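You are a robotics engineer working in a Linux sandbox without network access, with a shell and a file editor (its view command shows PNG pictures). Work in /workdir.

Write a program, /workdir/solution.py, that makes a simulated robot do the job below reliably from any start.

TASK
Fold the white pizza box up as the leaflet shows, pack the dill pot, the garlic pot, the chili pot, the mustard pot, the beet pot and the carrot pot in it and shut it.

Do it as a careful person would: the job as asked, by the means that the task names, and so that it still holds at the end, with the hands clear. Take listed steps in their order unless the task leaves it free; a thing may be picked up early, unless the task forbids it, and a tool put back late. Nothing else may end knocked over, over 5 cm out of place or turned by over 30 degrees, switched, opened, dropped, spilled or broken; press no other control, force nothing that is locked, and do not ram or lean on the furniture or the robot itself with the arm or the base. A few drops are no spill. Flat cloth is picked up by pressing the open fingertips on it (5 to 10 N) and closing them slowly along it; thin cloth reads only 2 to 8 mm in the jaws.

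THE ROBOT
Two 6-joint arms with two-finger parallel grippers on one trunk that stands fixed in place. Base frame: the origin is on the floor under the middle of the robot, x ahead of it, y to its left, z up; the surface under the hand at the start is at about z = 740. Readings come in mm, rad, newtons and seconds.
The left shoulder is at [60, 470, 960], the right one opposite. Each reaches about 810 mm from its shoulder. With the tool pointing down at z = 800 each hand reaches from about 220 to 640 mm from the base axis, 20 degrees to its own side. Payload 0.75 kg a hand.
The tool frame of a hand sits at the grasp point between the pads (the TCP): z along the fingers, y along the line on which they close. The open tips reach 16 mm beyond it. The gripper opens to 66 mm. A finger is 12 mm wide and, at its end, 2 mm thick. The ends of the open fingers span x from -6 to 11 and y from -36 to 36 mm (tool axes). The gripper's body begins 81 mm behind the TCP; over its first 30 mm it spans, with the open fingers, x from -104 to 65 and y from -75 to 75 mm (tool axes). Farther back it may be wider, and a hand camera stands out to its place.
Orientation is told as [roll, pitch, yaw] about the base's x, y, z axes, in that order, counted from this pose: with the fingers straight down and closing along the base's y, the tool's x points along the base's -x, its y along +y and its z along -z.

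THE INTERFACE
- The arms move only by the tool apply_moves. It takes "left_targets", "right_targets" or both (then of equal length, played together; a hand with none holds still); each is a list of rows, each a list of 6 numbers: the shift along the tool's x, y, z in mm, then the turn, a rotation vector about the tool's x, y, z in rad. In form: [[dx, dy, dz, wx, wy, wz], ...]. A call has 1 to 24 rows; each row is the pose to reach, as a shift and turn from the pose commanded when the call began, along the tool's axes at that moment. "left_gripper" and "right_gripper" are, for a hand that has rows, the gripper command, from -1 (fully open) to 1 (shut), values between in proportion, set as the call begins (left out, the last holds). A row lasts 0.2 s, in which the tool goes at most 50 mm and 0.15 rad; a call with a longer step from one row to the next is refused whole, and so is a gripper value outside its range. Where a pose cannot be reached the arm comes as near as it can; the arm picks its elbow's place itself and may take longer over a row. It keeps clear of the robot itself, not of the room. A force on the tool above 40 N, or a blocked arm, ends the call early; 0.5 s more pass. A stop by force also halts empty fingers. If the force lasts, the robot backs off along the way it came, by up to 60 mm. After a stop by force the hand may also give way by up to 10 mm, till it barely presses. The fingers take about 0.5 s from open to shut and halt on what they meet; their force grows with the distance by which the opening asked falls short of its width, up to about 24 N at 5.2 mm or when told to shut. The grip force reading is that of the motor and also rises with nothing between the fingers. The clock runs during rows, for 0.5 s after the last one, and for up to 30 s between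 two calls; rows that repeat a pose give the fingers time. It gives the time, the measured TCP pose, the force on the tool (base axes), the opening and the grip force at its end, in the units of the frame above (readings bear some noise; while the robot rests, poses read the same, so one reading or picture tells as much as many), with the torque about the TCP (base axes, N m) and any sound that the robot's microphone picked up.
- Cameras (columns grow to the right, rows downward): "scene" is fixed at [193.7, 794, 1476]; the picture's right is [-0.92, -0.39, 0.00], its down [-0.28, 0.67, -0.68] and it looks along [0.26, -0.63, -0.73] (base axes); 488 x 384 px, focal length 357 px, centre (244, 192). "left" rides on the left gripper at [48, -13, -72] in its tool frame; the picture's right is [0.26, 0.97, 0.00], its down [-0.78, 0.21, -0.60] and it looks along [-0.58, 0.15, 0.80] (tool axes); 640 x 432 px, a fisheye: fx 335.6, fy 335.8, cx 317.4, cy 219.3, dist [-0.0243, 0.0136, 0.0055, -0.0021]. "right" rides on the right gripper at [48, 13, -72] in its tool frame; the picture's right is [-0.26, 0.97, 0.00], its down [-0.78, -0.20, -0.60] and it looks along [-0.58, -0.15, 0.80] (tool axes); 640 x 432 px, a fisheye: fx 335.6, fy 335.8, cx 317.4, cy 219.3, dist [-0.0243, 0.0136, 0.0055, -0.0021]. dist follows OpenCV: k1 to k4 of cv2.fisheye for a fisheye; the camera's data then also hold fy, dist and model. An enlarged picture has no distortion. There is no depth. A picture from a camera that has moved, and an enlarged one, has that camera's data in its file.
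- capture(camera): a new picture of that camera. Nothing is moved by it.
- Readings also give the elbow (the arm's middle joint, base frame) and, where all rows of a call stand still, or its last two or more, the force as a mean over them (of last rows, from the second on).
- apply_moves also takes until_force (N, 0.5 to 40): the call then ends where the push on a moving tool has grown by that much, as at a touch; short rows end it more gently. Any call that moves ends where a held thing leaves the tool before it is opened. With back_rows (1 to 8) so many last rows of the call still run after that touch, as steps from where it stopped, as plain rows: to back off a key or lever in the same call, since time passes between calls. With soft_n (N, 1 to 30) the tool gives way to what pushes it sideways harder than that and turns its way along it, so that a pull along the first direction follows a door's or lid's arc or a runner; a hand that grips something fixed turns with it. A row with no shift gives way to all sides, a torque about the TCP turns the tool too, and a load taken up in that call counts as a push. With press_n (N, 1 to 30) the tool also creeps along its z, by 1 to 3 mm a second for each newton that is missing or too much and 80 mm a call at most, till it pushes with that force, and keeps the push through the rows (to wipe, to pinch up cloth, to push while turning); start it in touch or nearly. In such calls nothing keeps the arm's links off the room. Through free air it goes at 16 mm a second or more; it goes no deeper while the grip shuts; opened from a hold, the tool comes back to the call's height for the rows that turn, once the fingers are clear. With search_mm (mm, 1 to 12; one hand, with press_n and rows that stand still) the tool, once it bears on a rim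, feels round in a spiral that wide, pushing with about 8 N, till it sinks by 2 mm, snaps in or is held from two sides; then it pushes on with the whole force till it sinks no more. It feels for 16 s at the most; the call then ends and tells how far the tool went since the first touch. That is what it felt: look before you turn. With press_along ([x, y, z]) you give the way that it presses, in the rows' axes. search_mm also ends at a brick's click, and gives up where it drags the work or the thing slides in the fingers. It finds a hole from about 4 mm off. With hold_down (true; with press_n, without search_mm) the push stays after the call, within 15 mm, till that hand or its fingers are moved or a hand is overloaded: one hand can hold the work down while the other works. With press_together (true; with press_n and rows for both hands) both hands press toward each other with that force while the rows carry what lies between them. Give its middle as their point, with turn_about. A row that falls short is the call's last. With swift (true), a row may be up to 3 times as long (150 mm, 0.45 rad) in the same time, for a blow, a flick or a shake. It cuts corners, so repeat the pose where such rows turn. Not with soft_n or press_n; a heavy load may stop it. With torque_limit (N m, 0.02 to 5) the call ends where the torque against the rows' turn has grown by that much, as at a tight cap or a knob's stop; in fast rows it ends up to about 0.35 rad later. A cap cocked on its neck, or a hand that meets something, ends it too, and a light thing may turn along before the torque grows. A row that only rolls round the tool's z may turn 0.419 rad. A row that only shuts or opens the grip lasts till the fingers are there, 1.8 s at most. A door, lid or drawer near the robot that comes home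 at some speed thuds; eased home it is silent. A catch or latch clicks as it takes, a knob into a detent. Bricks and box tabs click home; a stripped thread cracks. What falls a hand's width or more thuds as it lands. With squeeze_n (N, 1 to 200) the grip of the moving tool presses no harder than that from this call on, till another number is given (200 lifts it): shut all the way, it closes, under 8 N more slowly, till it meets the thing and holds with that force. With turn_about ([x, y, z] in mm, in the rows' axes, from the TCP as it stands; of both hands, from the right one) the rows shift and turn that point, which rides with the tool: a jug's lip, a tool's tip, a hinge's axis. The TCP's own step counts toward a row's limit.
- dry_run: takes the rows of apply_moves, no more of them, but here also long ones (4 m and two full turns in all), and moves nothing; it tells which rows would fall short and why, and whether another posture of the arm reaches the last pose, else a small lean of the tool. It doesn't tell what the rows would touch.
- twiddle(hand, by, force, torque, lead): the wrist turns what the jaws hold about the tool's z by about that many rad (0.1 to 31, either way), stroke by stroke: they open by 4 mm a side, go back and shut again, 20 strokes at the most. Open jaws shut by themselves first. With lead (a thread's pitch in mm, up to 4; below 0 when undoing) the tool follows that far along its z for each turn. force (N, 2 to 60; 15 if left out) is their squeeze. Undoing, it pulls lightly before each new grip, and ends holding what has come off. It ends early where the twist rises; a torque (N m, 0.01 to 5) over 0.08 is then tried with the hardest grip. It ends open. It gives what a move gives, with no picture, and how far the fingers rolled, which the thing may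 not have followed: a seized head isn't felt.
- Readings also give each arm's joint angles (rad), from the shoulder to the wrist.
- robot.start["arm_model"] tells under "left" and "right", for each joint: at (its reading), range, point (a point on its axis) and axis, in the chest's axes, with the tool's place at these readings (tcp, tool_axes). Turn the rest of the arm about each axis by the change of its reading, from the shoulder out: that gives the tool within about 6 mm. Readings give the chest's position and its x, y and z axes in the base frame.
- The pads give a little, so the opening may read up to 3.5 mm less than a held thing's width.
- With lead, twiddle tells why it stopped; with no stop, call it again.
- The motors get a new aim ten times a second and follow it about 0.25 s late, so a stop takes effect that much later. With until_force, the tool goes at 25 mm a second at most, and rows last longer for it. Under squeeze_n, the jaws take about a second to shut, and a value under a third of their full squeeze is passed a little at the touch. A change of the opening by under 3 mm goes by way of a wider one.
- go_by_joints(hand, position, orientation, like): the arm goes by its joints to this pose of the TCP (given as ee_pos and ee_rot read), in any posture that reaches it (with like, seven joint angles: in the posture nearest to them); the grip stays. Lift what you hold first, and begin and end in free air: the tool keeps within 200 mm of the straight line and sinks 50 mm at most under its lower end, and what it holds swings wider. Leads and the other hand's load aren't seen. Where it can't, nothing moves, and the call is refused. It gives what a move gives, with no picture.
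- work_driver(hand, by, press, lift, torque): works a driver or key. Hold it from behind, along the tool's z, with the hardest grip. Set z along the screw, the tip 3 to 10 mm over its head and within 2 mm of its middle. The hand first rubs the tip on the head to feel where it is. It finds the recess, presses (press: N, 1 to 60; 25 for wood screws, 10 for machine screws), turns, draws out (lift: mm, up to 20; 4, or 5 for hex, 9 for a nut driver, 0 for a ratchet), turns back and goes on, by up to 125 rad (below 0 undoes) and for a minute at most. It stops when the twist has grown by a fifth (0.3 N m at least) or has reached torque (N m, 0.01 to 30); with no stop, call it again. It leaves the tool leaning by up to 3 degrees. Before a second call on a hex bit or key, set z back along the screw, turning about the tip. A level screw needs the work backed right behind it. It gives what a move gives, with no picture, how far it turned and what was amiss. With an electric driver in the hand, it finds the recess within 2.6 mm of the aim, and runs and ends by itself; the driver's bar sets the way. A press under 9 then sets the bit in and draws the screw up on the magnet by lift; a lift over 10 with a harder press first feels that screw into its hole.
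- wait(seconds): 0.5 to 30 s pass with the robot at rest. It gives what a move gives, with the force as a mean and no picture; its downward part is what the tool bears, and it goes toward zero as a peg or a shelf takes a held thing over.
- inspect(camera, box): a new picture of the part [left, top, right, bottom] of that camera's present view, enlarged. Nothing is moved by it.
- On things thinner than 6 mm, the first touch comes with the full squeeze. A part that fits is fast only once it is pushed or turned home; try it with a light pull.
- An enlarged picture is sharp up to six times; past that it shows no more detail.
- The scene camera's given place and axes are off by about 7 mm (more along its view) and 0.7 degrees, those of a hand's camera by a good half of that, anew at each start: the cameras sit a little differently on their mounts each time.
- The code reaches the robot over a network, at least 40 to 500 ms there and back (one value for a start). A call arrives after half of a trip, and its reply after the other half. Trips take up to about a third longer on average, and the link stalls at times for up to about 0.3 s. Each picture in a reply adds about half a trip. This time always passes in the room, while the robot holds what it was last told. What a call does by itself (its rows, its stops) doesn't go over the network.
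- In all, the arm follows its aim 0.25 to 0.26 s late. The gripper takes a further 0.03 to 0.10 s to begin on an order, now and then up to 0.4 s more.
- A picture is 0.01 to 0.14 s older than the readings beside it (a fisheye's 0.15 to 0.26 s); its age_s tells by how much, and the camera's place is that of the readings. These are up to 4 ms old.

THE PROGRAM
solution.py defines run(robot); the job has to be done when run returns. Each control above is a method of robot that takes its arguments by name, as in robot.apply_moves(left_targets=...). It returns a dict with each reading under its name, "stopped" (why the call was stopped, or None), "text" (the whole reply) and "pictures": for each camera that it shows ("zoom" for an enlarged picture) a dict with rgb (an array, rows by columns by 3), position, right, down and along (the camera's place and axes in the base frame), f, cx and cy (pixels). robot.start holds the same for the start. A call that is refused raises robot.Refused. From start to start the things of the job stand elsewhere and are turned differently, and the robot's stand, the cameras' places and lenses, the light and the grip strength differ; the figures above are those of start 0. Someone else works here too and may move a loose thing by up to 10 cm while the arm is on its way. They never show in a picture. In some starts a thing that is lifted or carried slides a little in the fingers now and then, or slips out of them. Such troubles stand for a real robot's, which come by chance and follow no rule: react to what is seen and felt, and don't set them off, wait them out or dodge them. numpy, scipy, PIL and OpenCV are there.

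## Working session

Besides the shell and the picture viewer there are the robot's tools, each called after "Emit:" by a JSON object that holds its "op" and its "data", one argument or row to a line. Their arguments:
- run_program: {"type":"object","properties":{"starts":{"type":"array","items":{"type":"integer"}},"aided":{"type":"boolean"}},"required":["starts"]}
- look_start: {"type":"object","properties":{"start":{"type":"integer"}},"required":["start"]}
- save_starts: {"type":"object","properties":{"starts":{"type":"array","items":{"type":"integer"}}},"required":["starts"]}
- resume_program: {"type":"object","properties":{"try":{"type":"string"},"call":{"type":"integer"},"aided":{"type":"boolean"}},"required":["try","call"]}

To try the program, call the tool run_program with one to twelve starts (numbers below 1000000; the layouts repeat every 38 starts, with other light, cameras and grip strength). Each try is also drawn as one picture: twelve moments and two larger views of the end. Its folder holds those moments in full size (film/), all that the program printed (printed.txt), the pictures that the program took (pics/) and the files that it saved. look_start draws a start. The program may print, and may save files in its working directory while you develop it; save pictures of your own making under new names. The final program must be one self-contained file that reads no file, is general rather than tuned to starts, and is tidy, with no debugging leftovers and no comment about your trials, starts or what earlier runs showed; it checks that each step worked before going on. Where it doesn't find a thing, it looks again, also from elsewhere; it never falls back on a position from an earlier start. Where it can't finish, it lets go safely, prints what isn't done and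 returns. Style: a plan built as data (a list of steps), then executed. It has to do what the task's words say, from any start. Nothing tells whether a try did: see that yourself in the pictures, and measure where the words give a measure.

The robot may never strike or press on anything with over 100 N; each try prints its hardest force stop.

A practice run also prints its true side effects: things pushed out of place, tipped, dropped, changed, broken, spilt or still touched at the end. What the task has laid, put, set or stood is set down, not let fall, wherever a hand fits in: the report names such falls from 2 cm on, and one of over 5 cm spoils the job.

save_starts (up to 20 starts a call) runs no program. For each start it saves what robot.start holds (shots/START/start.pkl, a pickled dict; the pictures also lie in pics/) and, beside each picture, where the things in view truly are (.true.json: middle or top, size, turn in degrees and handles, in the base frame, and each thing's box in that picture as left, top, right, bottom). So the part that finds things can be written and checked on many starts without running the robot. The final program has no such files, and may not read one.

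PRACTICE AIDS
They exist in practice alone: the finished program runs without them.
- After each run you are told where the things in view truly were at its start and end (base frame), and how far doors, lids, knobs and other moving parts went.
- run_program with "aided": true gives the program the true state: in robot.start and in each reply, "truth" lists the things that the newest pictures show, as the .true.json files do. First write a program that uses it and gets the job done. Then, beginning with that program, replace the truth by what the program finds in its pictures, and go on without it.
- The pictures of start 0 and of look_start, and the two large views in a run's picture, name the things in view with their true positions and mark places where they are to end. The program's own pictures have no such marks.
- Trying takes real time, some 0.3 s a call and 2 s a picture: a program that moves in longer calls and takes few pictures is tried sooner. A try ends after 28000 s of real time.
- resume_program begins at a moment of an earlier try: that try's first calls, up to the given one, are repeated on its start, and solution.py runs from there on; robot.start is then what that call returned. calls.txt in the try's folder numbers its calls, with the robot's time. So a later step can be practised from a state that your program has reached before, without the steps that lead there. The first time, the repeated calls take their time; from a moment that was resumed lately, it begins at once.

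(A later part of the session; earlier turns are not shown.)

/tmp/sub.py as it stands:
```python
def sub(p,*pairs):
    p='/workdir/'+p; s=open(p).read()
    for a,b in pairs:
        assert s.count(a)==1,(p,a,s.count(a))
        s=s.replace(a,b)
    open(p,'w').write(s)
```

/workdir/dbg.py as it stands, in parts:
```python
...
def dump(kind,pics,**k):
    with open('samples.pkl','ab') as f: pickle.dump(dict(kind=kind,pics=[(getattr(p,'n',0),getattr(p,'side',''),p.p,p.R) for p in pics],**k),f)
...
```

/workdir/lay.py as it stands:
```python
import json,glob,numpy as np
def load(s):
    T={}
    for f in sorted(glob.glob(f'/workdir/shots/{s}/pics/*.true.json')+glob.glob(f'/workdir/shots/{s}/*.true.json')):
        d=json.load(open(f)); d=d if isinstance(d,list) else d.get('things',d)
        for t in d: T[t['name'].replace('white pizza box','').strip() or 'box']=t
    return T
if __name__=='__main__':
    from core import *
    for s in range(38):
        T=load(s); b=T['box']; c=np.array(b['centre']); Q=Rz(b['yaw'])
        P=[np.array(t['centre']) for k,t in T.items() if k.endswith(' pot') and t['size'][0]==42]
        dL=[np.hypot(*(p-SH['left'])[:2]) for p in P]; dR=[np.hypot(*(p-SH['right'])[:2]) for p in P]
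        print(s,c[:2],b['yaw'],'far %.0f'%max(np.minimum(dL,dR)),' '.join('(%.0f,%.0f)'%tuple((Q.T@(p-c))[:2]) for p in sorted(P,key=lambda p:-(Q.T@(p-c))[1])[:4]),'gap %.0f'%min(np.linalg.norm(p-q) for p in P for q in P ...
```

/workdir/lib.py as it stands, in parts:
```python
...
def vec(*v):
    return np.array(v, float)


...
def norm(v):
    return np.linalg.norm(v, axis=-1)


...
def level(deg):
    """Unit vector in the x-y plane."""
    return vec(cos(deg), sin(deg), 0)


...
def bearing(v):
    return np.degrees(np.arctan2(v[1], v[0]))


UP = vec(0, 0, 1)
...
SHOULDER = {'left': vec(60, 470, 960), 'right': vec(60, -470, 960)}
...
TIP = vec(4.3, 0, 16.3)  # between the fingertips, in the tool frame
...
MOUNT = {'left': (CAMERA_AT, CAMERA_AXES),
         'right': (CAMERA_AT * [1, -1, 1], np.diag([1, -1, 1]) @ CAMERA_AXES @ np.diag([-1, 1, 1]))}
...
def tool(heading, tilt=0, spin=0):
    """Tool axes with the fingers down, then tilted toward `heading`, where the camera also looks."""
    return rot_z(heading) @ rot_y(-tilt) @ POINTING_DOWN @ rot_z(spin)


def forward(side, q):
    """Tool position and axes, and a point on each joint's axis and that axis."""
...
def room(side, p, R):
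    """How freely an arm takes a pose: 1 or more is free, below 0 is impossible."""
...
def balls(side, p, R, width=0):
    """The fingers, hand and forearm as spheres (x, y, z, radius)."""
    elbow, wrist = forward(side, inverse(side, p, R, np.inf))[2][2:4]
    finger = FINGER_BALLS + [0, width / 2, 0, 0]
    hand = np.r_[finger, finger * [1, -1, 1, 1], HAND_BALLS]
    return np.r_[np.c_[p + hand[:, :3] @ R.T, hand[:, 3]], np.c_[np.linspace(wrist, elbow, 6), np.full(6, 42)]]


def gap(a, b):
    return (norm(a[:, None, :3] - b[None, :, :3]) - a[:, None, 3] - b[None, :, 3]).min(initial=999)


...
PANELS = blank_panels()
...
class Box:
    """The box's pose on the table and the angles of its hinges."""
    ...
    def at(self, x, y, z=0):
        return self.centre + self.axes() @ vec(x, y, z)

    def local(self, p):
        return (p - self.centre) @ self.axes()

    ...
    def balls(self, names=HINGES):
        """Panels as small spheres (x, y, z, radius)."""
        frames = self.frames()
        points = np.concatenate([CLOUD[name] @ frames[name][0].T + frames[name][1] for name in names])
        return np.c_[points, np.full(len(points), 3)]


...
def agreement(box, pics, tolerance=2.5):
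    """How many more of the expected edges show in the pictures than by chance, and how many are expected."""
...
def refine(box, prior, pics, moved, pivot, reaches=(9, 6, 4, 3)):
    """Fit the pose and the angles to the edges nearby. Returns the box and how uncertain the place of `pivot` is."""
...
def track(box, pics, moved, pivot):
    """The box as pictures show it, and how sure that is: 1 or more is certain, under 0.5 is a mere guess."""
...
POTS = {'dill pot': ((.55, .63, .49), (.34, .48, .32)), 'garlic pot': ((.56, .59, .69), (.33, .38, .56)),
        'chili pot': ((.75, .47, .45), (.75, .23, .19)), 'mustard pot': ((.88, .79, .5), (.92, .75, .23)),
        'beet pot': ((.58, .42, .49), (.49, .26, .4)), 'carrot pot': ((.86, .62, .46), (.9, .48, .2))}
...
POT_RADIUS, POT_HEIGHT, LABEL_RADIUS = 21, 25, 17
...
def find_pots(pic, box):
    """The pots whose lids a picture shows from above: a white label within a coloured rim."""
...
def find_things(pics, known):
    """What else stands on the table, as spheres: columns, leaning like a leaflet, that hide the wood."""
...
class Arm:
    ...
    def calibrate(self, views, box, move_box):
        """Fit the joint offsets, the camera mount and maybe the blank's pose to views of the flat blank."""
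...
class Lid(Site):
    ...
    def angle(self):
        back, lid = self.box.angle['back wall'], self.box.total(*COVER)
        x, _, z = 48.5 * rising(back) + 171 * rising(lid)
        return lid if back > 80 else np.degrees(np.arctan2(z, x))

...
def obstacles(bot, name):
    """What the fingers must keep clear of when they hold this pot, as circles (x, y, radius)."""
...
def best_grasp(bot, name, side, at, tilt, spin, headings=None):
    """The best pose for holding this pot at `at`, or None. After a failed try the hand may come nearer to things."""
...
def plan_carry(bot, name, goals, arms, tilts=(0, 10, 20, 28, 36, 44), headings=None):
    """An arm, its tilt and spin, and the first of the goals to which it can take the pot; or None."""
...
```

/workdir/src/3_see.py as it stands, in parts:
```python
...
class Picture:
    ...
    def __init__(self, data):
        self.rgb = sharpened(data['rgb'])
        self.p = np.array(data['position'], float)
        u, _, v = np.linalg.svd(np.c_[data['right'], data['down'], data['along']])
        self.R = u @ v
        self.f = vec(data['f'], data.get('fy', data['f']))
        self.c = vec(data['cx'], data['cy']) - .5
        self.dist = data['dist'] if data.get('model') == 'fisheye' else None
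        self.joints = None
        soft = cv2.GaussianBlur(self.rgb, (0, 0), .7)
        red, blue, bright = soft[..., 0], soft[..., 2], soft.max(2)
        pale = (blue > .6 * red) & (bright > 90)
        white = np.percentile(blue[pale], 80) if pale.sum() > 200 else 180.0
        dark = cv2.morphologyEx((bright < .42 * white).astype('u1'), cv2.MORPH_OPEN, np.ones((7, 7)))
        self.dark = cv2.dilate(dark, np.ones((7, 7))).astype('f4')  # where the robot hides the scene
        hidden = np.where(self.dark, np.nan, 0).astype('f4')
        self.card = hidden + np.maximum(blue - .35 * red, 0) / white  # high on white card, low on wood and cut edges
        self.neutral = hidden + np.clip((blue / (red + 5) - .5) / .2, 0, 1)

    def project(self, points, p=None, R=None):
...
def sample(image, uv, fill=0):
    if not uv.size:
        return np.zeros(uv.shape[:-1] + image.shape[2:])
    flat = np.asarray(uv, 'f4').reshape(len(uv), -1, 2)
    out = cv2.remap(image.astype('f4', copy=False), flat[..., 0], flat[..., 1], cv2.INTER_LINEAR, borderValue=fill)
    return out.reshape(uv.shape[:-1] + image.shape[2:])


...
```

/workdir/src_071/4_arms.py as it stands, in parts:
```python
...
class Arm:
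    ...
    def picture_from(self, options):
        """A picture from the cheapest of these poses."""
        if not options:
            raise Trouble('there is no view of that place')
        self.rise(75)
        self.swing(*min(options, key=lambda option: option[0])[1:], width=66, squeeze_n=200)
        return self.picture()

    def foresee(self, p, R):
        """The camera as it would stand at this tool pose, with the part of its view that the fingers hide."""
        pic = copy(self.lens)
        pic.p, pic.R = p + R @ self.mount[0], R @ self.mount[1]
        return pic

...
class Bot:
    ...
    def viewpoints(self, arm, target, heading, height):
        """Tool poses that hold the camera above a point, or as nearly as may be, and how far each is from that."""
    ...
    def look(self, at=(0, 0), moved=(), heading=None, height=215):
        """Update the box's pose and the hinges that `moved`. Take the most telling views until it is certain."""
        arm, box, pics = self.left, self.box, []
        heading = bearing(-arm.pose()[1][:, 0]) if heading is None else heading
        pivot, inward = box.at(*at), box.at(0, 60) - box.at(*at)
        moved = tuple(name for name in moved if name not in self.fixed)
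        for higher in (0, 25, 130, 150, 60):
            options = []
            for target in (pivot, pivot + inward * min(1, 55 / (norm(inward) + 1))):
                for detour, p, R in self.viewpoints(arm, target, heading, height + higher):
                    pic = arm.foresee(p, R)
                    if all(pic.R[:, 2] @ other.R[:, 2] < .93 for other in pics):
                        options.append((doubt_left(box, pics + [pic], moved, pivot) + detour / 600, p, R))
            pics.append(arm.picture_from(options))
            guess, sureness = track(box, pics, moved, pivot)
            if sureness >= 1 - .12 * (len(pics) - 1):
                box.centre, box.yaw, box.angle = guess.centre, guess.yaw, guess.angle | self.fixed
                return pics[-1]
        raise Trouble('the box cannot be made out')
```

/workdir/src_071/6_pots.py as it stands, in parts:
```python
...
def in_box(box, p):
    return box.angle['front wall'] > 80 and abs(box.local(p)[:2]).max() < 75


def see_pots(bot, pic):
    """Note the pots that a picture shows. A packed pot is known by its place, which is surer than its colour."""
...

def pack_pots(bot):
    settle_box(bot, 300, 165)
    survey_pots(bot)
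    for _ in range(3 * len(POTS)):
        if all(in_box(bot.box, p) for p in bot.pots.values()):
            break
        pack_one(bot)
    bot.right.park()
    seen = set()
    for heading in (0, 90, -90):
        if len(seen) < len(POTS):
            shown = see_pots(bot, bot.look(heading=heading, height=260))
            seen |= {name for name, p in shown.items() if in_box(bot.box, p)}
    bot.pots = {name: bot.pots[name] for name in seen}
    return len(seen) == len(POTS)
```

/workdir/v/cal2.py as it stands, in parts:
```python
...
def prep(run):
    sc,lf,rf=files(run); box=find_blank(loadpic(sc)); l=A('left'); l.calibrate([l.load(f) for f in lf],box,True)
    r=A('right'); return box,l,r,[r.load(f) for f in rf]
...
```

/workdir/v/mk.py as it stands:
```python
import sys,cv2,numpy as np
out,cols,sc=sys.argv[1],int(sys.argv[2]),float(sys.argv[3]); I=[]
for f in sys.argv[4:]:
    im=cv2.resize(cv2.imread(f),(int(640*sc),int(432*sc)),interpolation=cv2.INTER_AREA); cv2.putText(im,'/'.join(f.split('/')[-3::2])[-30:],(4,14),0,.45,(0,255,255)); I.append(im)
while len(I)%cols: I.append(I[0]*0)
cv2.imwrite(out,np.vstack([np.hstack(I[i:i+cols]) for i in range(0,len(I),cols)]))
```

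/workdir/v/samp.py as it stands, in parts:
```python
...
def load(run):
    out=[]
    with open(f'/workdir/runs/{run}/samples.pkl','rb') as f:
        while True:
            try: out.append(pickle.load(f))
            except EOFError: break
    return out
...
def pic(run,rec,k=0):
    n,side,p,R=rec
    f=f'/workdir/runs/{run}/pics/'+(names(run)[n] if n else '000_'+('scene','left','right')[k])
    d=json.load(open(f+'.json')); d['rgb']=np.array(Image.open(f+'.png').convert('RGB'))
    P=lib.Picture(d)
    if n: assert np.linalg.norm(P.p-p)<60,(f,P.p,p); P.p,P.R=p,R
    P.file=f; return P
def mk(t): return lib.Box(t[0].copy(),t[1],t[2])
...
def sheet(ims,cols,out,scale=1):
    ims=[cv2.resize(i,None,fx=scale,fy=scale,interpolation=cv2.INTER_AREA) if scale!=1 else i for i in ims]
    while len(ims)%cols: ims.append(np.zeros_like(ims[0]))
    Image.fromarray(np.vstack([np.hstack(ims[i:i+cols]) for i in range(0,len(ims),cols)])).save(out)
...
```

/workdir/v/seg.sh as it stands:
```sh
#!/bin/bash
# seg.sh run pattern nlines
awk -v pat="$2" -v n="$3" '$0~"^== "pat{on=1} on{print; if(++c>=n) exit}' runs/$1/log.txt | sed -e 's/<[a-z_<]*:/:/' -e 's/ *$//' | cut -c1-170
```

```bash
cd /workdir; cat > v/ev3.py <<'EOF'
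import os; os.environ['OMP_NUM_THREADS']='1'; os.environ['OPENBLAS_NUM_THREADS']='1'
import sys,time,glob; sys.path.insert(0,'/workdir/v')
from samp import *
from multiprocessing import Pool
cv2.setNumThreads(1); np.set_printoptions(precision=2,suppress=True,linewidth=200)
def recard(pic,f):
    soft=cv2.GaussianBlur(pic.rgb,(0,0),.7); red,blue,bright=soft[...,0],soft[...,2],soft.max(2)
    pale=(blue>.6*red)&(bright>90); white=np.percentile(blue[pale],80)
    r=blue/(red+1); k=f*np.median(r[(r<.63)&(pic.dark==0)]) if f else .35
    pic.card=np.where(pic.dark,np.nan,0).astype('f4')+np.maximum(blue-k*red,0)/white
FS=(0,.86,.94)
def one(run):
    out=[]
    for i,s in enumerate(load(run)):
        if s['kind']!='track' or not s['truth'] or len(s['pics'])>1 or (i%2 and 'lid' not in s['moved']): continue
        try: P=[pic(run,r) for r in s['pics']]
        except AssertionError: continue
        row=[]
        for f in FS:
            recard(P[0],f)
            b,sure=lib.track(mk(s['prior']),P,s['moved'],s['pivot']); t=mk(s['truth']); at=t.local(s['pivot'])
            w=lib.Box(t.centre+30*lib.level(45+90*i//2),t.yaw,t.angle); w=lib.refine(w,w,P,s['moved'],s['pivot'])[0]; a,x=lib.agreement(w,P)
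            row.append((sure,np.linalg.norm((t.local(b.at(*at))-at)[:2]),max([abs(b.angle[n]-t.angle[n]) for n in s['moved'] if n not in('wall top','inner wall','back wall')]+[0]),a/(.15*x+6),'lid' in s['moved']))
        out.append(row)
    return np.array(out)
if __name__=='__main__':
    runs=sorted(os.path.basename(r) for p in sys.argv[1:] for r in glob.glob(f'/workdir/runs/{p}'))
    with Pool(2) as p: O=np.concatenate(p.map(one,runs,1))
    for k,f in enumerate(FS):
        o=O[:,k]; ok=o[:,0]>=1
        print(f,f"ok {ok.sum()}/{len(o)} sure {np.percentile(o[:,0],[1,5,50])} pos {np.percentile(o[ok,1],[50,90,99,100])} ang {np.percentile(o[ok,2],[50,90,99,100])} n>8 {(o[ok,2]>8).sum()} wrong {np.percentile(o[:,3],[50,90,97])} lid {np.percentile(o[o[:,4]>0,0],[0,10,50])}")
EOF
time timeout 570 python v/ev3.py '070_*' 063_start98 063_start85
```

```text
0 ok 628/641 sure [0.86 1.27 1.87] pos [0.73 1.76 3.06 4.34] ang [ 0.4   2.1   4.98 23.42] n>8 2 wrong [-1.13  1.55  2.68] lid [0.88 1.33 1.8 ]
0.86 ok 632/641 sure [0.93 1.31 1.9 ] pos [0.74 1.78 3.07 4.37] ang [ 0.4   2.17  4.99 23.84] n>8 2 wrong [-1.12  1.6   2.72] lid [1.03 1.36 1.87]
0.94 ok 632/641 sure [0.96 1.36 1.96] pos [0.73 1.77 3.21 4.44] ang [ 0.38  2.16  5.01 23.  ] n>8 2 wrong [-1.14  1.52  2.83] lid [1.05 1.38 1.95]
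real	3m20.342s
user	6m27.502s
sys	0m0.640s
```

```bash
cd /workdir; cat > /tmp/e.py <<'EOF'
import sys; sys.path.insert(0,'/tmp')
from sub import sub
sub('src/3_see.py',("""        self.card = hidden + np.maximum(blue - .35 * red, 0) / white  # high on white card, low on wood and cut edges
        self.neutral = hidden + np.clip((blue / (red + 5) - .5) / .2, 0, 1)
""","""        blueness = hidden + blue / (red + 5)
        brown = blueness[blueness < .62]
        wood = .94 * float(np.median(brown)) if len(brown) > 2000 else .38  # it varies with the camera's colour cast
        self.card = hidden + np.maximum(blue - wood * red, 0) / white  # high on white card, low on wood and cut edges
        self.neutral = np.clip((blueness - .5) / .2, 0, 1)
"""))
sub('src/4_arms.py',("if sureness >= 1 - .12 * (len(pics) - 1):","if sureness >= 1 - (.12 + .015 * min(self.retries, 3)) * (len(pics) - 1):"))
sub('src/6_pots.py',("""    seen = set()
    for heading in (0, 90, -90):
        if len(seen) < len(POTS):
            shown = see_pots(bot, bot.look(heading=heading, height=260))
            seen |= {name for name, p in shown.items() if in_box(bot.box, p)}
    bot.pots = {name: bot.pots[name] for name in seen}
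    return len(seen) == len(POTS)
""","""    bot.pots = {name: bot.pots[name] for name in pots_seen_in_box(bot)}
    return len(bot.pots) == len(POTS)
"""),("""def pack_pots(bot):
""","""def pots_seen_in_box(bot):
    \"\"\"Look into the box, each time from where the pots not yet seen should show best.\"\"\"
    arm, box, seen = bot.left, bot.box, set()
    for heading, height in ((0, 280), (90, 320), (-90, 260), (180, 360)):
        rims = np.array([p + POT_HEIGHT * UP + 30 * level(a) for name, p in bot.pots.items() if name not in seen
                         for a in range(0, 360, 45)])
        if len(rims):
            options = []
            for detour, p, R in bot.viewpoints(arm, box.centre, heading, height):
                pic = arm.foresee(p, R)
                options.append((sample(pic.dark, pic.project(rims), 1).sum() + detour / 100, p, R))
            seen |= {name for name, p in see_pots(bot, arm.picture_from(options)).items() if in_box(box, p)}
    return seen


def pack_pots(bot):
"""))
EOF
python /tmp/e.py; python build.py; python v/t117.py | cut -c1-60; grep -n -i "bowl\|MOVED" runs/070_*/log.txt | head -20; grep -n "def \|MOVED" dbg.py | head -40
```

```text
[394.3 244.7 738.8] -15.637247373987053 [ 0.2  0.1  0.2 -3.6
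1724 1.40 [396.1 150.9] -7.4 fw=89 wt=82 iw=98 bw=44 l=13 lf
1727 1.50 [395.7 150.8] -7.5 fw=90 wt=82 iw=98 bw=45 l=12 lf
1730 1.43 [396.3 150.7] -7.5 fw=89 wt=82 iw=98 bw=44 l=14 lf
1733 1.49 [396.5 150.9] -7.5 fw=89 wt=82 iw=98 bw=43 l=14 lf
1737 1.38 [398.  150.8] -7.1 fw=91 wt=82 iw=98 bw=43 l=15 lf
1742 1.54 [395.9 150.8] -7.3 fw=89 wt=82 iw=98 bw=45 l=12 lf
1745 1.56 [395.6 150.8] -7.4 fw=89 wt=82 iw=98 bw=45 l=13 lf
1748 1.59 [396.4 151. ] -7.5 fw=89 wt=82 iw=98 bw=44 l=13 lf
1752 1.40 [396.  150.9] -7.6 fw=90 wt=82 iw=98 bw=44 l=14 lf
1756 1.49 [396.1 151.5] -7.6 fw=89 wt=82 iw=98 bw=43 l=15 lf
1713_left.png 1.76 [395.5 151.2] -7.3 fw=89 wt=82 iw=98 bw=4
1716_left.png 1.51 [396.1 152.1] -7.4 fw=89 wt=82 iw=98 bw=4
1720_left.png 1.56 [395.2 151. ] -7.3 fw=90 wt=82 iw=98 bw=4
1724_left.png 1.40 [396.1 150.9] -7.4 fw=89 wt=82 iw=98 bw=4
1727_left.png 1.15 [394.9 151.3] -7.3 fw=89 wt=82 iw=98 bw=4
1730_left.png 1.19 [398.  151.1] -7.3 fw=90 wt=82 iw=98 bw=4
6:def LOG(*a): print(*a,file=D.log); D.log.flush()
8:    def __init__(s,r): s.r=r; s.start=r.start; s.Refused=r.Refused; s.upd(r.start)
9:    def upd(s,r):
12:    def __getattr__(s,k):
13:        def f(**kw):
19:def tpose():
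28:def cal(p):
30:def truebox():
36:def angs(b): return ' '.join(f'{AB(n)}={a:.0f}' for n,a in b.angle.items() if abs(a)>.9)
37:def line(k,kw,r):
53:def _sl(s,*a): D.site=s; return _si(s,*a)
56:def _h(s,*a):
61:def _l2(s,*a): D.site=s; return _ll(s,*a)
64:def _p(s):
67:def dump(kind,pics,**k):
71:def _c(s,views,box,mv):
76:def find_blank(pic):
78:def track(box,pics,moved,pivot):
84:def find_pots(pic,box):
89:def free_run(pic,box):
92:def attempt(bot,step):
95:def run(robot):
98:        def write(s,t): so.write(t); D.log.write('>> '+t if t.strip() else t)
99:        def flush(s): pass
```

```bash
cd /workdir; bash v/seg.sh 070_start1071 "pack the six" 330 | grep -E ": r |POTS|>>" | cut -c1-110 | head -120; ls runs/070_start1071/pics | grep right.png | sort -n | tr '\n' ' '; python v/mk.py /tmp/m.png 4 0.6 $(ls runs/070_start1071/pics/*right.png | sort -t/ -k4 -n | tail -n +7)
```

```text
1342 swing: r 390 -157 287 w 66/0 F -2 -3 -2
1343 swing: r 387 -80 275 w 66/0 F -4 -4 -2
1344 jaws: r 386 -80 275 w 66/0 F -4 -4 -2
1345 POTS chil[400. -64.]e2 garl[521. -42.]e3 dill[568.  31.]e3 carr[583. -71.]e2 beet[620.  84.]e4 must[644. 
1346 swing: r 398 -265 283 w 66/0 F 4 2 0
1347 swing: r 375 -322 274 w 66/0 F 3 2 1
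1348 jaws: r 375 -322 274 w 66/0 F 2 2 1
1349 POTS chil[400. -65.]e3 must[ 645. -100.]e3
1350 swing: r 415 -154 277 w 66/0 F -4 -3 -1
1351 jaws: r 415 -154 277 w 66/0 F -3 -2 -1
1352 POTS garl[520. -43.]e4 dill[567.  31.]e4 beet[619.  83.]e5
1353 swing: r 400 -68 87 w 60/0 F -1 0 1
1354 jaws: r 399 -68 86 w 60/0 F -0 -0 0
1355 POTS chil[400. -64.]e2 garl[519. -42.]e4
1356 to: r 400 -65 39 w 60/0 F 0 1 1
1357 to: r 398 -66 9 w 60/0 F 1 1 2
1358 correct: r 399 -64 8 w 60/0 F -2 -3 2
1359 jaws: r 400 -63 8 w 38/33 F -1 -2 2
1360 to: r 398 -66 42 w 38/33 F 0 0 -3
1361 correct: r 402 -61 57 w 38/34 F 4 4 -0
1362 correct: r 399 -65 51 w 38/33 F 0 -0 2
1363 swing: r 375 -12 49 w 38/33 F -3 -4 0
1364 to: r 377 -12 16 w 38/33 F 0 0 0
1365 correct: r 373 -10 13 w 38/33 F -1 -2 1
1366 correct: r 374 -10 16 w 38/33 F -2 -3 -1
1367 carry: r 375 -11 7 w 38/34 F -0 0 5
1368 jaws: r 376 -11 8 w 54/0 F 0 0 1
1369 rise: r 376 -14 78 w 54/0 F -0 1 -2
1370 swing: r 388 -206 227 w 66/0 F 3 1 -0
1371 swing: r 325 -320 266 w 66/0 F 2 2 2
1375 POTS chil[376.  -9.]e1
1393 POTS chil[456. 181.]e0
1397 POTS garl[523. -41.]e1 dill[571.  33.]e1 beet[623.  86.]e1
1411 POTS dill[375. -12.]e0
1428 POTS dill[401. 191.]e1 chil[456. 181.]e0
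1432 POTS beet[624.  86.]e1
1449 POTS beet[375.  -9.]e0
1467 POTS beet[353. 191.]e1 dill[401. 191.]e1 chil[457. 181.]e0
1469 swing: r 477 -170 214 w 60/0 F -4 -3 -2
1470 swing: r 525 -42 89 w 60/0 F 2 2 1
1471 jaws: r 525 -42 89 w 60/0 F 1 1 1
1472 POTS garl[522. -42.]e2 carr[584. -70.]e1
1473 to: r 520 -45 38 w 60/0 F 0 0 2
1474 correct: r 520 -44 35 w 60/0 F -1 -2 1
1475 correct: r 525 -44 41 w 60/0 F -2 -2 -0
1476 to: r 522 -44 6 w 60/0 F 1 1 0
1477 correct: r 520 -44 4 w 60/0 F 1 -0 1
1478 correct: r 520 -44 1 w 60/0 F 5 4 -2
1479 jaws: r 520 -44 3 w 37/33 F -1 -2 -2
1480 to: r 523 -45 36 w 37/33 F 2 2 -1
1481 correct: r 523 -42 51 w 37/32 F 6 5 -2
1482 swing: r 376 -11 41 w 37/33 F 3 5 -2
1483 to: r 376 -12 10 w 37/33 F 1 1 0
1484 correct: r 375 -12 8 w 37/33 F 2 4 -0
1485 correct: r 375 -11 8 w 37/33 F -0 -0 -3
1486 carry: r 375 -11 1 w 37/33 F -2 -3 1
1487 jaws: r 376 -9 1 w 54/0 F 0 -0 -0
1488 rise: r 376 -11 82 w 54/0 F -0 -0 -2
1489 swing: r 383 -223 228 w 66/0 F 3 1 0
1490 swing: r 326 -323 268 w 66/0 F 2 1 1
1494 POTS garl[378.  -9.]e0
1510 POTS beet[353. 191.]e1 dill[401. 191.]e1 chil[456. 182.]e0
1512 swing: r 509 -174 206 w 60/0 F -4 -2 -0
1513 swing: r 584 -73 87 w 60/0 F -5 -4 1
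1514 jaws: r 584 -73 87 w 60/0 F -6 -4 -0
1515 POTS carr[585. -72.]e2 must[645. -99.]e2
1516 to: r 584 -72 42 w 60/0 F 0 1 2
1517 to: r 585 -72 10 w 60/0 F -3 -3 1
1518 jaws: r 586 -72 9 w 40/32 F -5 -4 0
1519 to: r 584 -75 40 w 40/33 F -0 0 -2
1520 correct: r 585 -72 55 w 40/33 F 6 5 -2
1521 swing: r 394 -11 49 w 40/32 F 2 3 -2
1522 swing: r 376 -11 50 w 40/32 F 3 4 -2
1523 to: r 376 -11 17 w 40/32 F 1 0 1
1524 carry: r 376 -10 10 w 40/33 F -2 -4 3
1525 jaws: r 376 -11 10 w 53/0 F -1 -1 -0
1526 rise: r 376 -11 82 w 53/0 F -0 -1 -2
1527 swing: r 362 -257 238 w 66/0 F 2 1 -1
1528 swing: r 326 -320 268 w 66/0 F 3 1 1
1532 POTS carr[377. -10.]e0 garl[443. 113.]e1
1548 POTS beet[353. 191.]e1 carr[393. 119.]e0 dill[401. 191.]e0 chil[456. 181.]e1
1550 swing: r 550 -189 188 w 60/0 F -3 -1 0
1551 swing: r 644 -103 86 w 60/0 F -3 -4 1
1552 jaws: r 644 -102 86 w 60/0 F -5 -4 1
1553 POTS must[ 646. -101.]e3
1554 to: r 644 -102 39 w 60/0 F 0 0 1
1555 correct: r 645 -101 38 w 60/0 F -1 -0 1
1556 correct: r 644 -103 37 w 60/0 F 1 1 -1
1557 to: r 642 -94 10 w 60/0 F -3 -1 3
1558 correct: r 642 -94 10 w 60/0 F -2 -1 3
1559 correct: r 646 -104 7 w 60/0 F -6 -3 2
1560 jaws: r 649 -107 8 w 40/33 F 1 1 1
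1561 to: r 643 -104 38 w 40/33 F 5 4 -2
1562 correct: r 643 -101 52 w 40/33 F 6 4 -3
1563 swing: r 407 -12 50 w 40/33 F 2 3 -2
1564 swing: r 376 -11 49 w 40/33 F 2 5 -2
1565 to: r 374 -11 15 w 40/33 F -2 -3 1
1566 correct: r 374 -9 16 w 40/33 F -3 -3 1
1567 carry: r 375 -8 9 w 40/33 F -2 -3 6
1568 jaws: r 375 -8 8 w 54/0 F -1 -0 -0
1569 rise: r 375 -10 84 w 54/0 F -1 1 -2
1570 swing: r 374 -276 232 w 66/0 F 2 2 -0
1571 swing: r 327 -321 268 w 66/0 F 2 1 1
1575 POTS must[376.  -6.]e0 garl[443. 113.]e1
1594 POTS must[341. 126.]e0 beet[353. 191.]e0 carr[394. 119.]e0 dill[401. 191.]e0 chil[456. 181.]e0
1597 POTS beet[353. 191.]e1 carr[394. 119.]e0 dill[401. 191.]e1 garl[443. 114.]e1 chil[456. 181.]e1
1600 POTS must[341. 127.]e1 beet[352. 191.]e1 carr[393. 119.]e1 dill[401. 192.]e1 chil[456. 182.]e1
000_right.png 035_right.png 038_right.png 042_right.png 046_right.png 050_right.png 054_right.png 059_right.png 063_right.png 067_right.png 085_right.png 107_right.png 112_right.png 116_right.png 119_right.png 1415_right.png 1419_right.png 1422_right.png 1425_right.png 1544_right.png 1588_right.png 1626_right.png 
```

View /tmp/m.png

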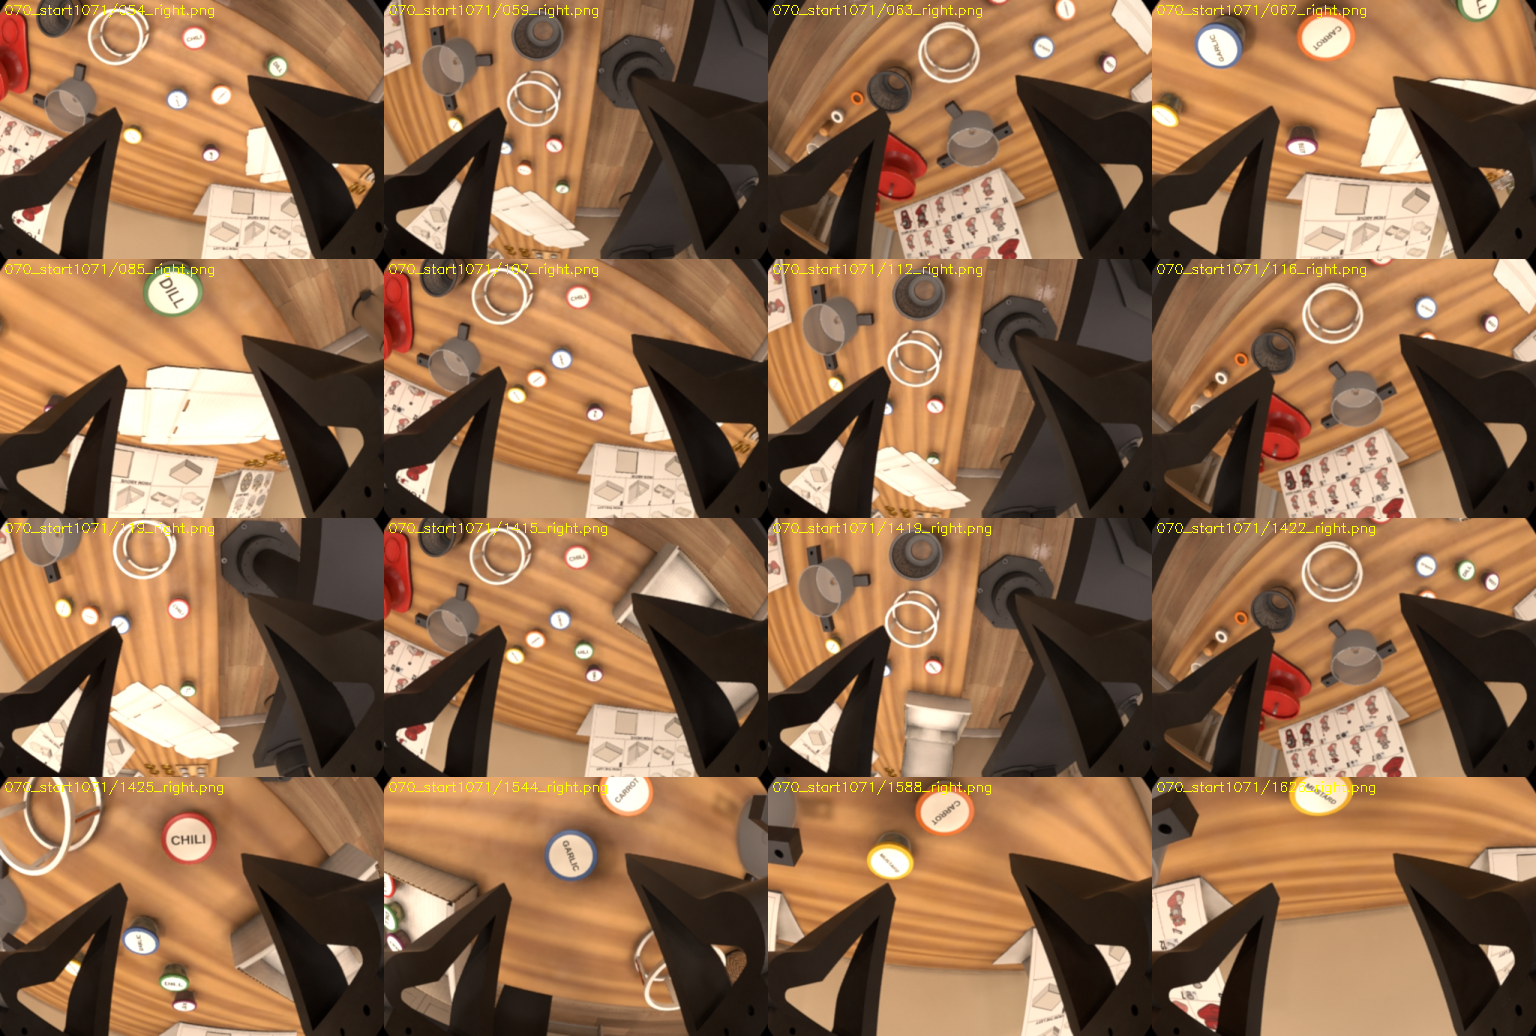

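```bash
cd /workdir; cat v/things.py; cat v/map.py; grep -n "things" mock.py
```

```text
import sys,glob; sys.path.insert(0,'/workdir/v')
from samp import *
import lib
out={}
for run in sorted((os.path.basename(os.path.dirname(d)) for d in glob.glob('/workdir/runs/*/samples.pkl')),reverse=True):
    L=int(run.split('start')[1])%38
    if L in out: continue
    try:
        S=[s for s in load(run) if s['kind']=='pots' and s['pics'][0][1]=='right']
        ss=[S[0]]
        for s in S[1:]:
            if s['pics'][0][0]-ss[-1]['pics'][0][0]<6 and s['pics'][0][2][2]>1020: ss.append(s)
            else: break
        views=[pic(run,s['pics'][0]) for s in ss]; box=mk(ss[0]['box']); pots={}
        for v in views: pots.update(lib.find_pots(v,box))
        import lay; T=lay.load(L); known=np.r_[[T[n]["centre"] for n in lib.POTS],list(pots.values()),box.balls(lib.PANELS)[:,:3]]
        out[L]=dict(run=run,pots=pots,spots=lib.bare_spots(views,known),things=lib.find_things(views,known),box=ss[0]['box'])
        print(L,run,len(views),len(pots),len(out[L]['spots']),len(out[L]['things']))
    except Exception as e: print(run,'ERR',repr(e)[:60])
print('missing',[L for L in range(38) if L not in out])
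pickle.dump(out,open('/workdir/v/things.pkl','wb'))
import sys; sys.path.insert(0,'/workdir/v')
from samp import *
import lib,lay
from lib import *
TH=pickle.load(open('/workdir/v/things.pkl','rb')); ims=[]
for L in map(int,sys.argv[1:]):
    T=lay.load(L); t=TH[L]; im=np.full((500,800,3),40,'u1'); uv=lambda p:(int(400-p[1]),int(750-p[0]))
    for p in t['things']: cv2.circle(im,uv(p),5,(120,120,255) if p[2]<790 else (70,70,110),-1)
    for p in t['spots']: cv2.circle(im,uv(p),2,(0,200,0),-1)
    for n in POTS: cv2.circle(im,uv(T[n]['centre']),21,(255,200,0),2)
    class B: pass
    b=B(); b.box=mk(t['box']); b.clear_from=165; b.free_to={31:478,13:535,1:540,25:545,35:550,34:535,14:545,11:545}.get(L,700)
    g,y=work_pose(b)
    for bx,c in ((b.box,(255,255,255)),(Box(g,y),(255,100,100))):
        cv2.polylines(im,[np.array([uv(bx.at(x,y)) for x,y in ((134,-195),(134,353),(-134,353),(-134,-195))])],True,c,1)
    ims.append(label(im,L))
sheet(ims,2,'/tmp/a.png',.9)
48:    L.find_things=lambda v,k:TH[S%38]['things']; L.find_pots=lambda p,b:dict(pots) if b.total(*COVER)<150 else {}; L.STIFFNESS=STIFFNESS*1e3
68:CARRY=L.carry; TH=pickle.load(open('v/things.pkl','rb'))
```

```bash
cd /workdir; cat > v/bowl.py <<'EOF'
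import sys,glob; sys.path.insert(0,'/workdir/v')
from samp import *
from lib import *
import lib
np.set_printoptions(precision=1,suppress=True,linewidth=200)
run='070_start1071'
S=[s for s in load(run) if s['kind']=='pots' and s['pics'][0][1]=='right' and 1340<s['pics'][0][0]<1353]
views=[pic(run,s['pics'][0]) for s in S]; box=mk(S[0]['box']); pots={}
for v in views: pots.update(find_pots(v,box))
known=np.r_[list(pots.values()),box.balls(PANELS)[:,:3]]; th=find_things(views,known)
class B: pass
b=B(); b.box=box; b.pots=pots; b.things=th; b.retries=0
at=pots['mustard pot']; 
for tilt,spin in product((20,28,36,44),(0,180)):
    g=best_grasp(b,'mustard pot','right',at,tilt,spin)
    if g: print(tilt,spin,'heading %.0f'%bearing(g[1][:,2]),'gap %.0f'%gap(th,balls('right',*g,60)))
    print('   ',[(h,int(gap(th,balls('right',p,R,60))),round(float(room('right',p,R)),1)) for h in range(-60,61,15) for R in [tool(bearing(at-SHOULDER['right'])+h,tilt,spin)] for p in [at+10*UP-R@TIP] if room('right',p,R)>.3])
P=[s for s in load(run) if s['kind']=='pots' and s['pics'][0][0]==1553][0]; R=P['pics'][0][3]@MOUNT['right'][1].T; print(bearing(R[:,2]),np.degrees(np.arccos(-R[2,2])),R)
bb=balls('right',at+10*UP-R@TIP,R,60); print(bb[6:]-[0,0,740,0])
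ims=[]
for v in views:
    im=v.rgb.astype('u1').copy()
    for p in th[(th[:,2]>790)&(th[:,2]<810)]: cv2.circle(im,tuple(np.int32(v.project(p[:3]))),1,(0,255,0),-1)
    for p in bb[6:13]: cv2.circle(im,tuple(np.int32(v.project(vec(*p[:2],806)))),3,(0,0,255),-1)
    ims.append(im)
sheet(ims,3,'/tmp/a.png')
EOF
python v/bowl.py
```

```text
    []
    []
    []
    []
36 0 heading 17 gap 19
    [(-15, 18, 0.7), (0, 10, 0.9), (15, 11, 0.7)]
36 180 heading 2 gap 36
    [(-30, 35, 0.3), (-15, 16, 0.9), (15, 3, 0.9), (30, -23, 0.3)]
44 0 heading 2 gap 37
    [(-30, 36, 0.6), (-15, 14, 1.1), (0, 0, 0.7), (15, -3, 1.1), (30, -4, 0.6)]
44 180 heading 2 gap 39
    [(-30, 39, 0.7), (-15, 14, 1.2), (15, -10, 1.2), (30, -25, 0.7)]
17.00258529136238 35.64240008680679 [[-0.8 -0.3  0.6]
 [-0.2  1.   0.2]
 [-0.6 -0.  -0.8]]
[[ 569.8  -68.8  102.7   26. ]
 [ 600.9 -168.1  103.2   26. ]
 [ 583.1 -119.1  106.2   35. ]
 [ 555.1 -128.1   58.    24. ]
 [ 625.2 -105.8  147.7   34. ]
 [ 654.5  -96.5  182.    32. ]
 [ 555.3 -127.6  146.9   42. ]
 [ 527.4 -136.1  187.5   45. ]
 [ 527.6 -136.1  187.2   42. ]
 [ 482.2 -168.5  209.4   42. ]
 [ 436.8 -200.9  231.6   42. ]
 [ 391.5 -233.3  253.8   42. ]
 [ 346.1 -265.7  275.9   42. ]
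 [ 300.7 -298.1  298.1   42. ]]
```

View /tmp/a.png

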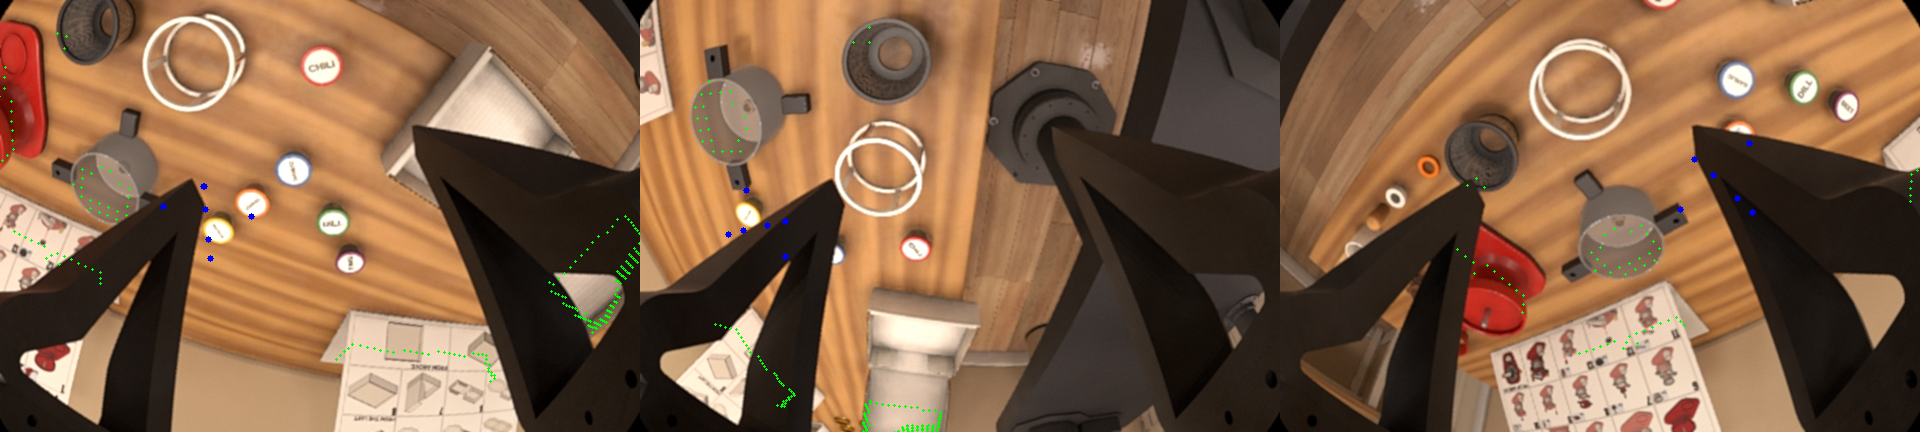

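```bash
cd /workdir; cat > v/bowl2.py <<'EOF'
import sys; sys.path.insert(0,'/workdir/v')
from cal2 import *
import pickle
TH=pickle.load(open('/workdir/v/things.pkl','rb')); ims=[]
for S,at,bowl in ((112,vec(495,-227,740),(499,-360)),(116,vec(543,-179,740),(549,-310))):
    run=f'071_start{S}'; box,l,r,V=prep(run); r.calibrate(V,box,False)
    F=sorted(glob.glob(f'/workdir/runs/{run}/pics/*right.png'),key=lambda f:int(f.split('/')[-1].split('_')[0])); F=[f for f in F if int(f.split('/')[-1].split('_')[0])>1000]
    P=[r.load(f) for f in F]; views=P[:3]; pots={}
    for v in views: pots.update(find_pots(v,box))
    known=np.r_[list(pots.values()),Box(vec(400,160,740),-6).balls(['base'])[:,:3]]; th=find_things(views,known)
    at=min(pots.values(),key=lambda p:norm(p-at))
    for p in P[3:]:
        q,R=forward('right',p.joints+r.offsets)[:2]; tip=q+R@TIP
        if norm((tip-at)[:2])<25:
            bb=balls('right',at+10*UP-R@TIP,R,60); print(S,p.file[-14:],'heading',bearing(-R[:,0]),'tilt',np.degrees(np.arccos(-R[2,2])),'gap',gap(th,bb)); print(bb[6:12]-[*bowl,740,0])
            v=views[1]; im=np.ascontiguousarray(v.rgb[...,::-1]).astype('u1')
            for t in th[(th[:,2]>790)&(th[:,2]<810)]: cv2.circle(im,tuple(np.int32(v.project(t[:3]))),1,(0,255,0),-1)
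            for t in bb[6:12]: cv2.circle(im,tuple(np.int32(v.project(vec(*t[:2],806)))),3,(255,0,0),-1)
            ims+=[im,p.rgb[...,::-1].astype('u1')]
cv2.imwrite('/tmp/a.png',np.vstack([np.hstack(ims[:2]),np.hstack(ims[-2:])]))
EOF
python v/bowl2.py; python - <<'EOF'
import json,glob
for f in glob.glob('/workdir/shots/1071/pics/*right.true.json'):
    d=json.load(open(f)); 
    for t in (d if isinstance(d,list) else d.get('things',d)):
        if 'bowl' in str(t) or 'cage' in str(t): print(t)
EOF
```

```text
112 1658_right.png heading 29.304531835151977 tilt 0.39753955239997096 gap 26.43222139402046
[[-29.7 183.6 122.3  26. ]
 [ 21.2  92.9 122.7  26. ]
 [ -4.3 138.2 126.5  35. ]
 [-49.5 112.7 104.2  24. ]
 [ 48.  167.6 134.9  34. ]
 [ 87.1 189.6 145.1  32. ]]
116 1726_right.png heading 31.084721261855705 tilt 0.6361668161589121 gap 26.745313887920076
[[-30.8 176.  121.6  26. ]
 [ 22.9  87.  122.5  26. ]
 [ -3.9 131.6 126.   35. ]
 [-48.5 104.5 104.4  24. ]
 [ 47.5 162.6 133.6  34. ]
 [ 86.1 186.  143.2  32. ]]
{'name': 'wiper cage', 'centre': [440.0, -190.0, 768.0], 'size': [96.0, 96.0, 56.0], 'yaw': -70.0, 'tilt': 0, 'foot_top_z': [740.0, 796.0], 'box': [167, 132, 272, 245]}
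```

View /tmp/a.png

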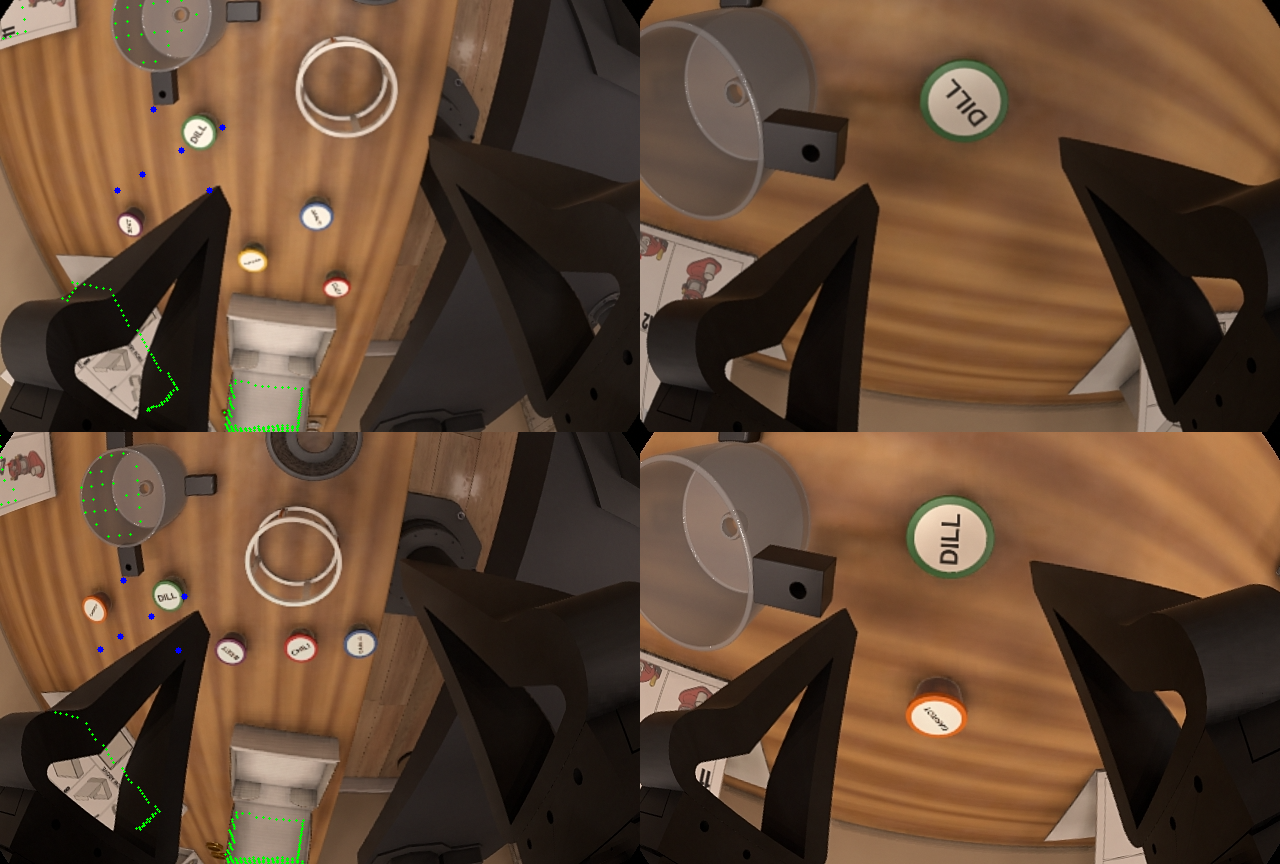

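```bash
cd /workdir; cat > v/bowl3.py <<'EOF'
import sys,pickle; sys.path.insert(0,'/workdir')
from lib import *
import lay
TH=pickle.load(open('/workdir/v/things.pkl','rb'))
class B: pass
out={}
for L in sorted(TH):
    T=lay.load(L); t=TH[L]
    k=[n for n in T if 'cage' in n or 'bowl' in n]
    if not k: continue
    bowl=vec(*T[k[0]]['centre'][:2],740)+(vec(159,-70,0) if 'cage' in k[0] else 0)
    lug=np.array([(*(bowl+[x,y,60]),6) for x in (-5,5) for y in (55,65,75,80)])
    b=B(); b.box=Box(vec(400,165,740),-6); b.pots={n:vec(*T[n]['centre'][:2],740) for n in POTS}; b.things=t['things']; b.retries=0
    for n in sorted(POTS,key=lambda n:norm(b.pots[n]-SHOULDER['left'])):
        arm=B(); arm.side='right'
        plan=plan_carry(b,n,[vec(375,-10,740),vec(420,30,740),vec(330,-40,740),vec(480,60,740)],(arm,))
        if not plan: print(L,n,'none')
        else:
            p,R=best_grasp(b,n,'right',b.pots[n],*plan[1:3]); g=gap(lug,balls('right',p,R,60))
            fingers=b.pots[n]+np.outer((30,-30),R[:,1]); c=obstacles(b,n)
            clear=(norm(fingers[:,None,:2]-c[:,:2])-c[:,2]).min()-8 if len(c) else 99
            out[L,n]=(plan[1],plan[2],round(bearing(-R[:,0])),round(g),round(clear))
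        if len(b.pots)>2: del b.pots[n]
        else: b.pots[n]=vec(400,165,740)
if sys.argv[1]=='save': pickle.dump(out,open('/tmp/bowl.pkl','wb'))
old=pickle.load(open('/tmp/bowl.pkl','rb'))
for k,v in out.items():
    if min(v[3],old[k][3])<16 or v[:2]!=old[k][:2] or (v[4]<12 and v[4]<old[k][4]): print(k,old[k],v)
print(len(out),sum(v!=old[k] for k,v in out.items()))
EOF
cat lay.py | head -20; python v/bowl3.py save
```

```text
import json,glob,numpy as np
def load(s):
    T={}
    for f in sorted(glob.glob(f'/workdir/shots/{s}/pics/*.true.json')+glob.glob(f'/workdir/shots/{s}/*.true.json')):
        d=json.load(open(f)); d=d if isinstance(d,list) else d.get('things',d)
        for t in d: T[t['name'].replace('white pizza box','').strip() or 'box']=t
    return T
if __name__=='__main__':
    from core import *
    for s in range(38):
        T=load(s); b=T['box']; c=np.array(b['centre']); Q=Rz(b['yaw'])
        P=[np.array(t['centre']) for k,t in T.items() if k.endswith(' pot') and t['size'][0]==42]
        dL=[np.hypot(*(p-SH['left'])[:2]) for p in P]; dR=[np.hypot(*(p-SH['right'])[:2]) for p in P]
        print(s,c[:2],b['yaw'],'far %.0f'%max(np.minimum(dL,dR)),' '.join('(%.0f,%.0f)'%tuple((Q.T@(p-c))[:2]) for p in sorted(P,key=lambda p:-(Q.T@(p-c))[1])[:4]),'gap %.0f'%min(np.linalg.norm(p-q) for p in P for q in P if p is not q))
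7 beet pot none
19 dill pot none
21 beet pot none
36 mustard pot none
37 dill pot none
(2, 'dill pot') (0, 0, 46, 6, 80) (0, 0, 46, 6, 80)
(3, 'carrot pot') (0, 0, 59, 13, 357) (0, 0, 59, 13, 357)
(7, 'mustard pot') (36, 0, 17, 3, 311) (36, 0, 17, 3, 311)
(9, 'carrot pot') (0, 0, 37, 13, 88) (0, 0, 37, 13, 88)
(14, 'beet pot') (0, 0, 27, 7, 114) (0, 0, 27, 7, 114)
(18, 'mustard pot') (0, 0, 29, 13, 55) (0, 0, 29, 13, 55)
(30, 'mustard pot') (0, 0, 29, 4, 105) (0, 0, 29, 4, 105)
(37, 'mustard pot') (0, 0, 38, 10, 285) (0, 0, 38, 10, 285)
181 0
```

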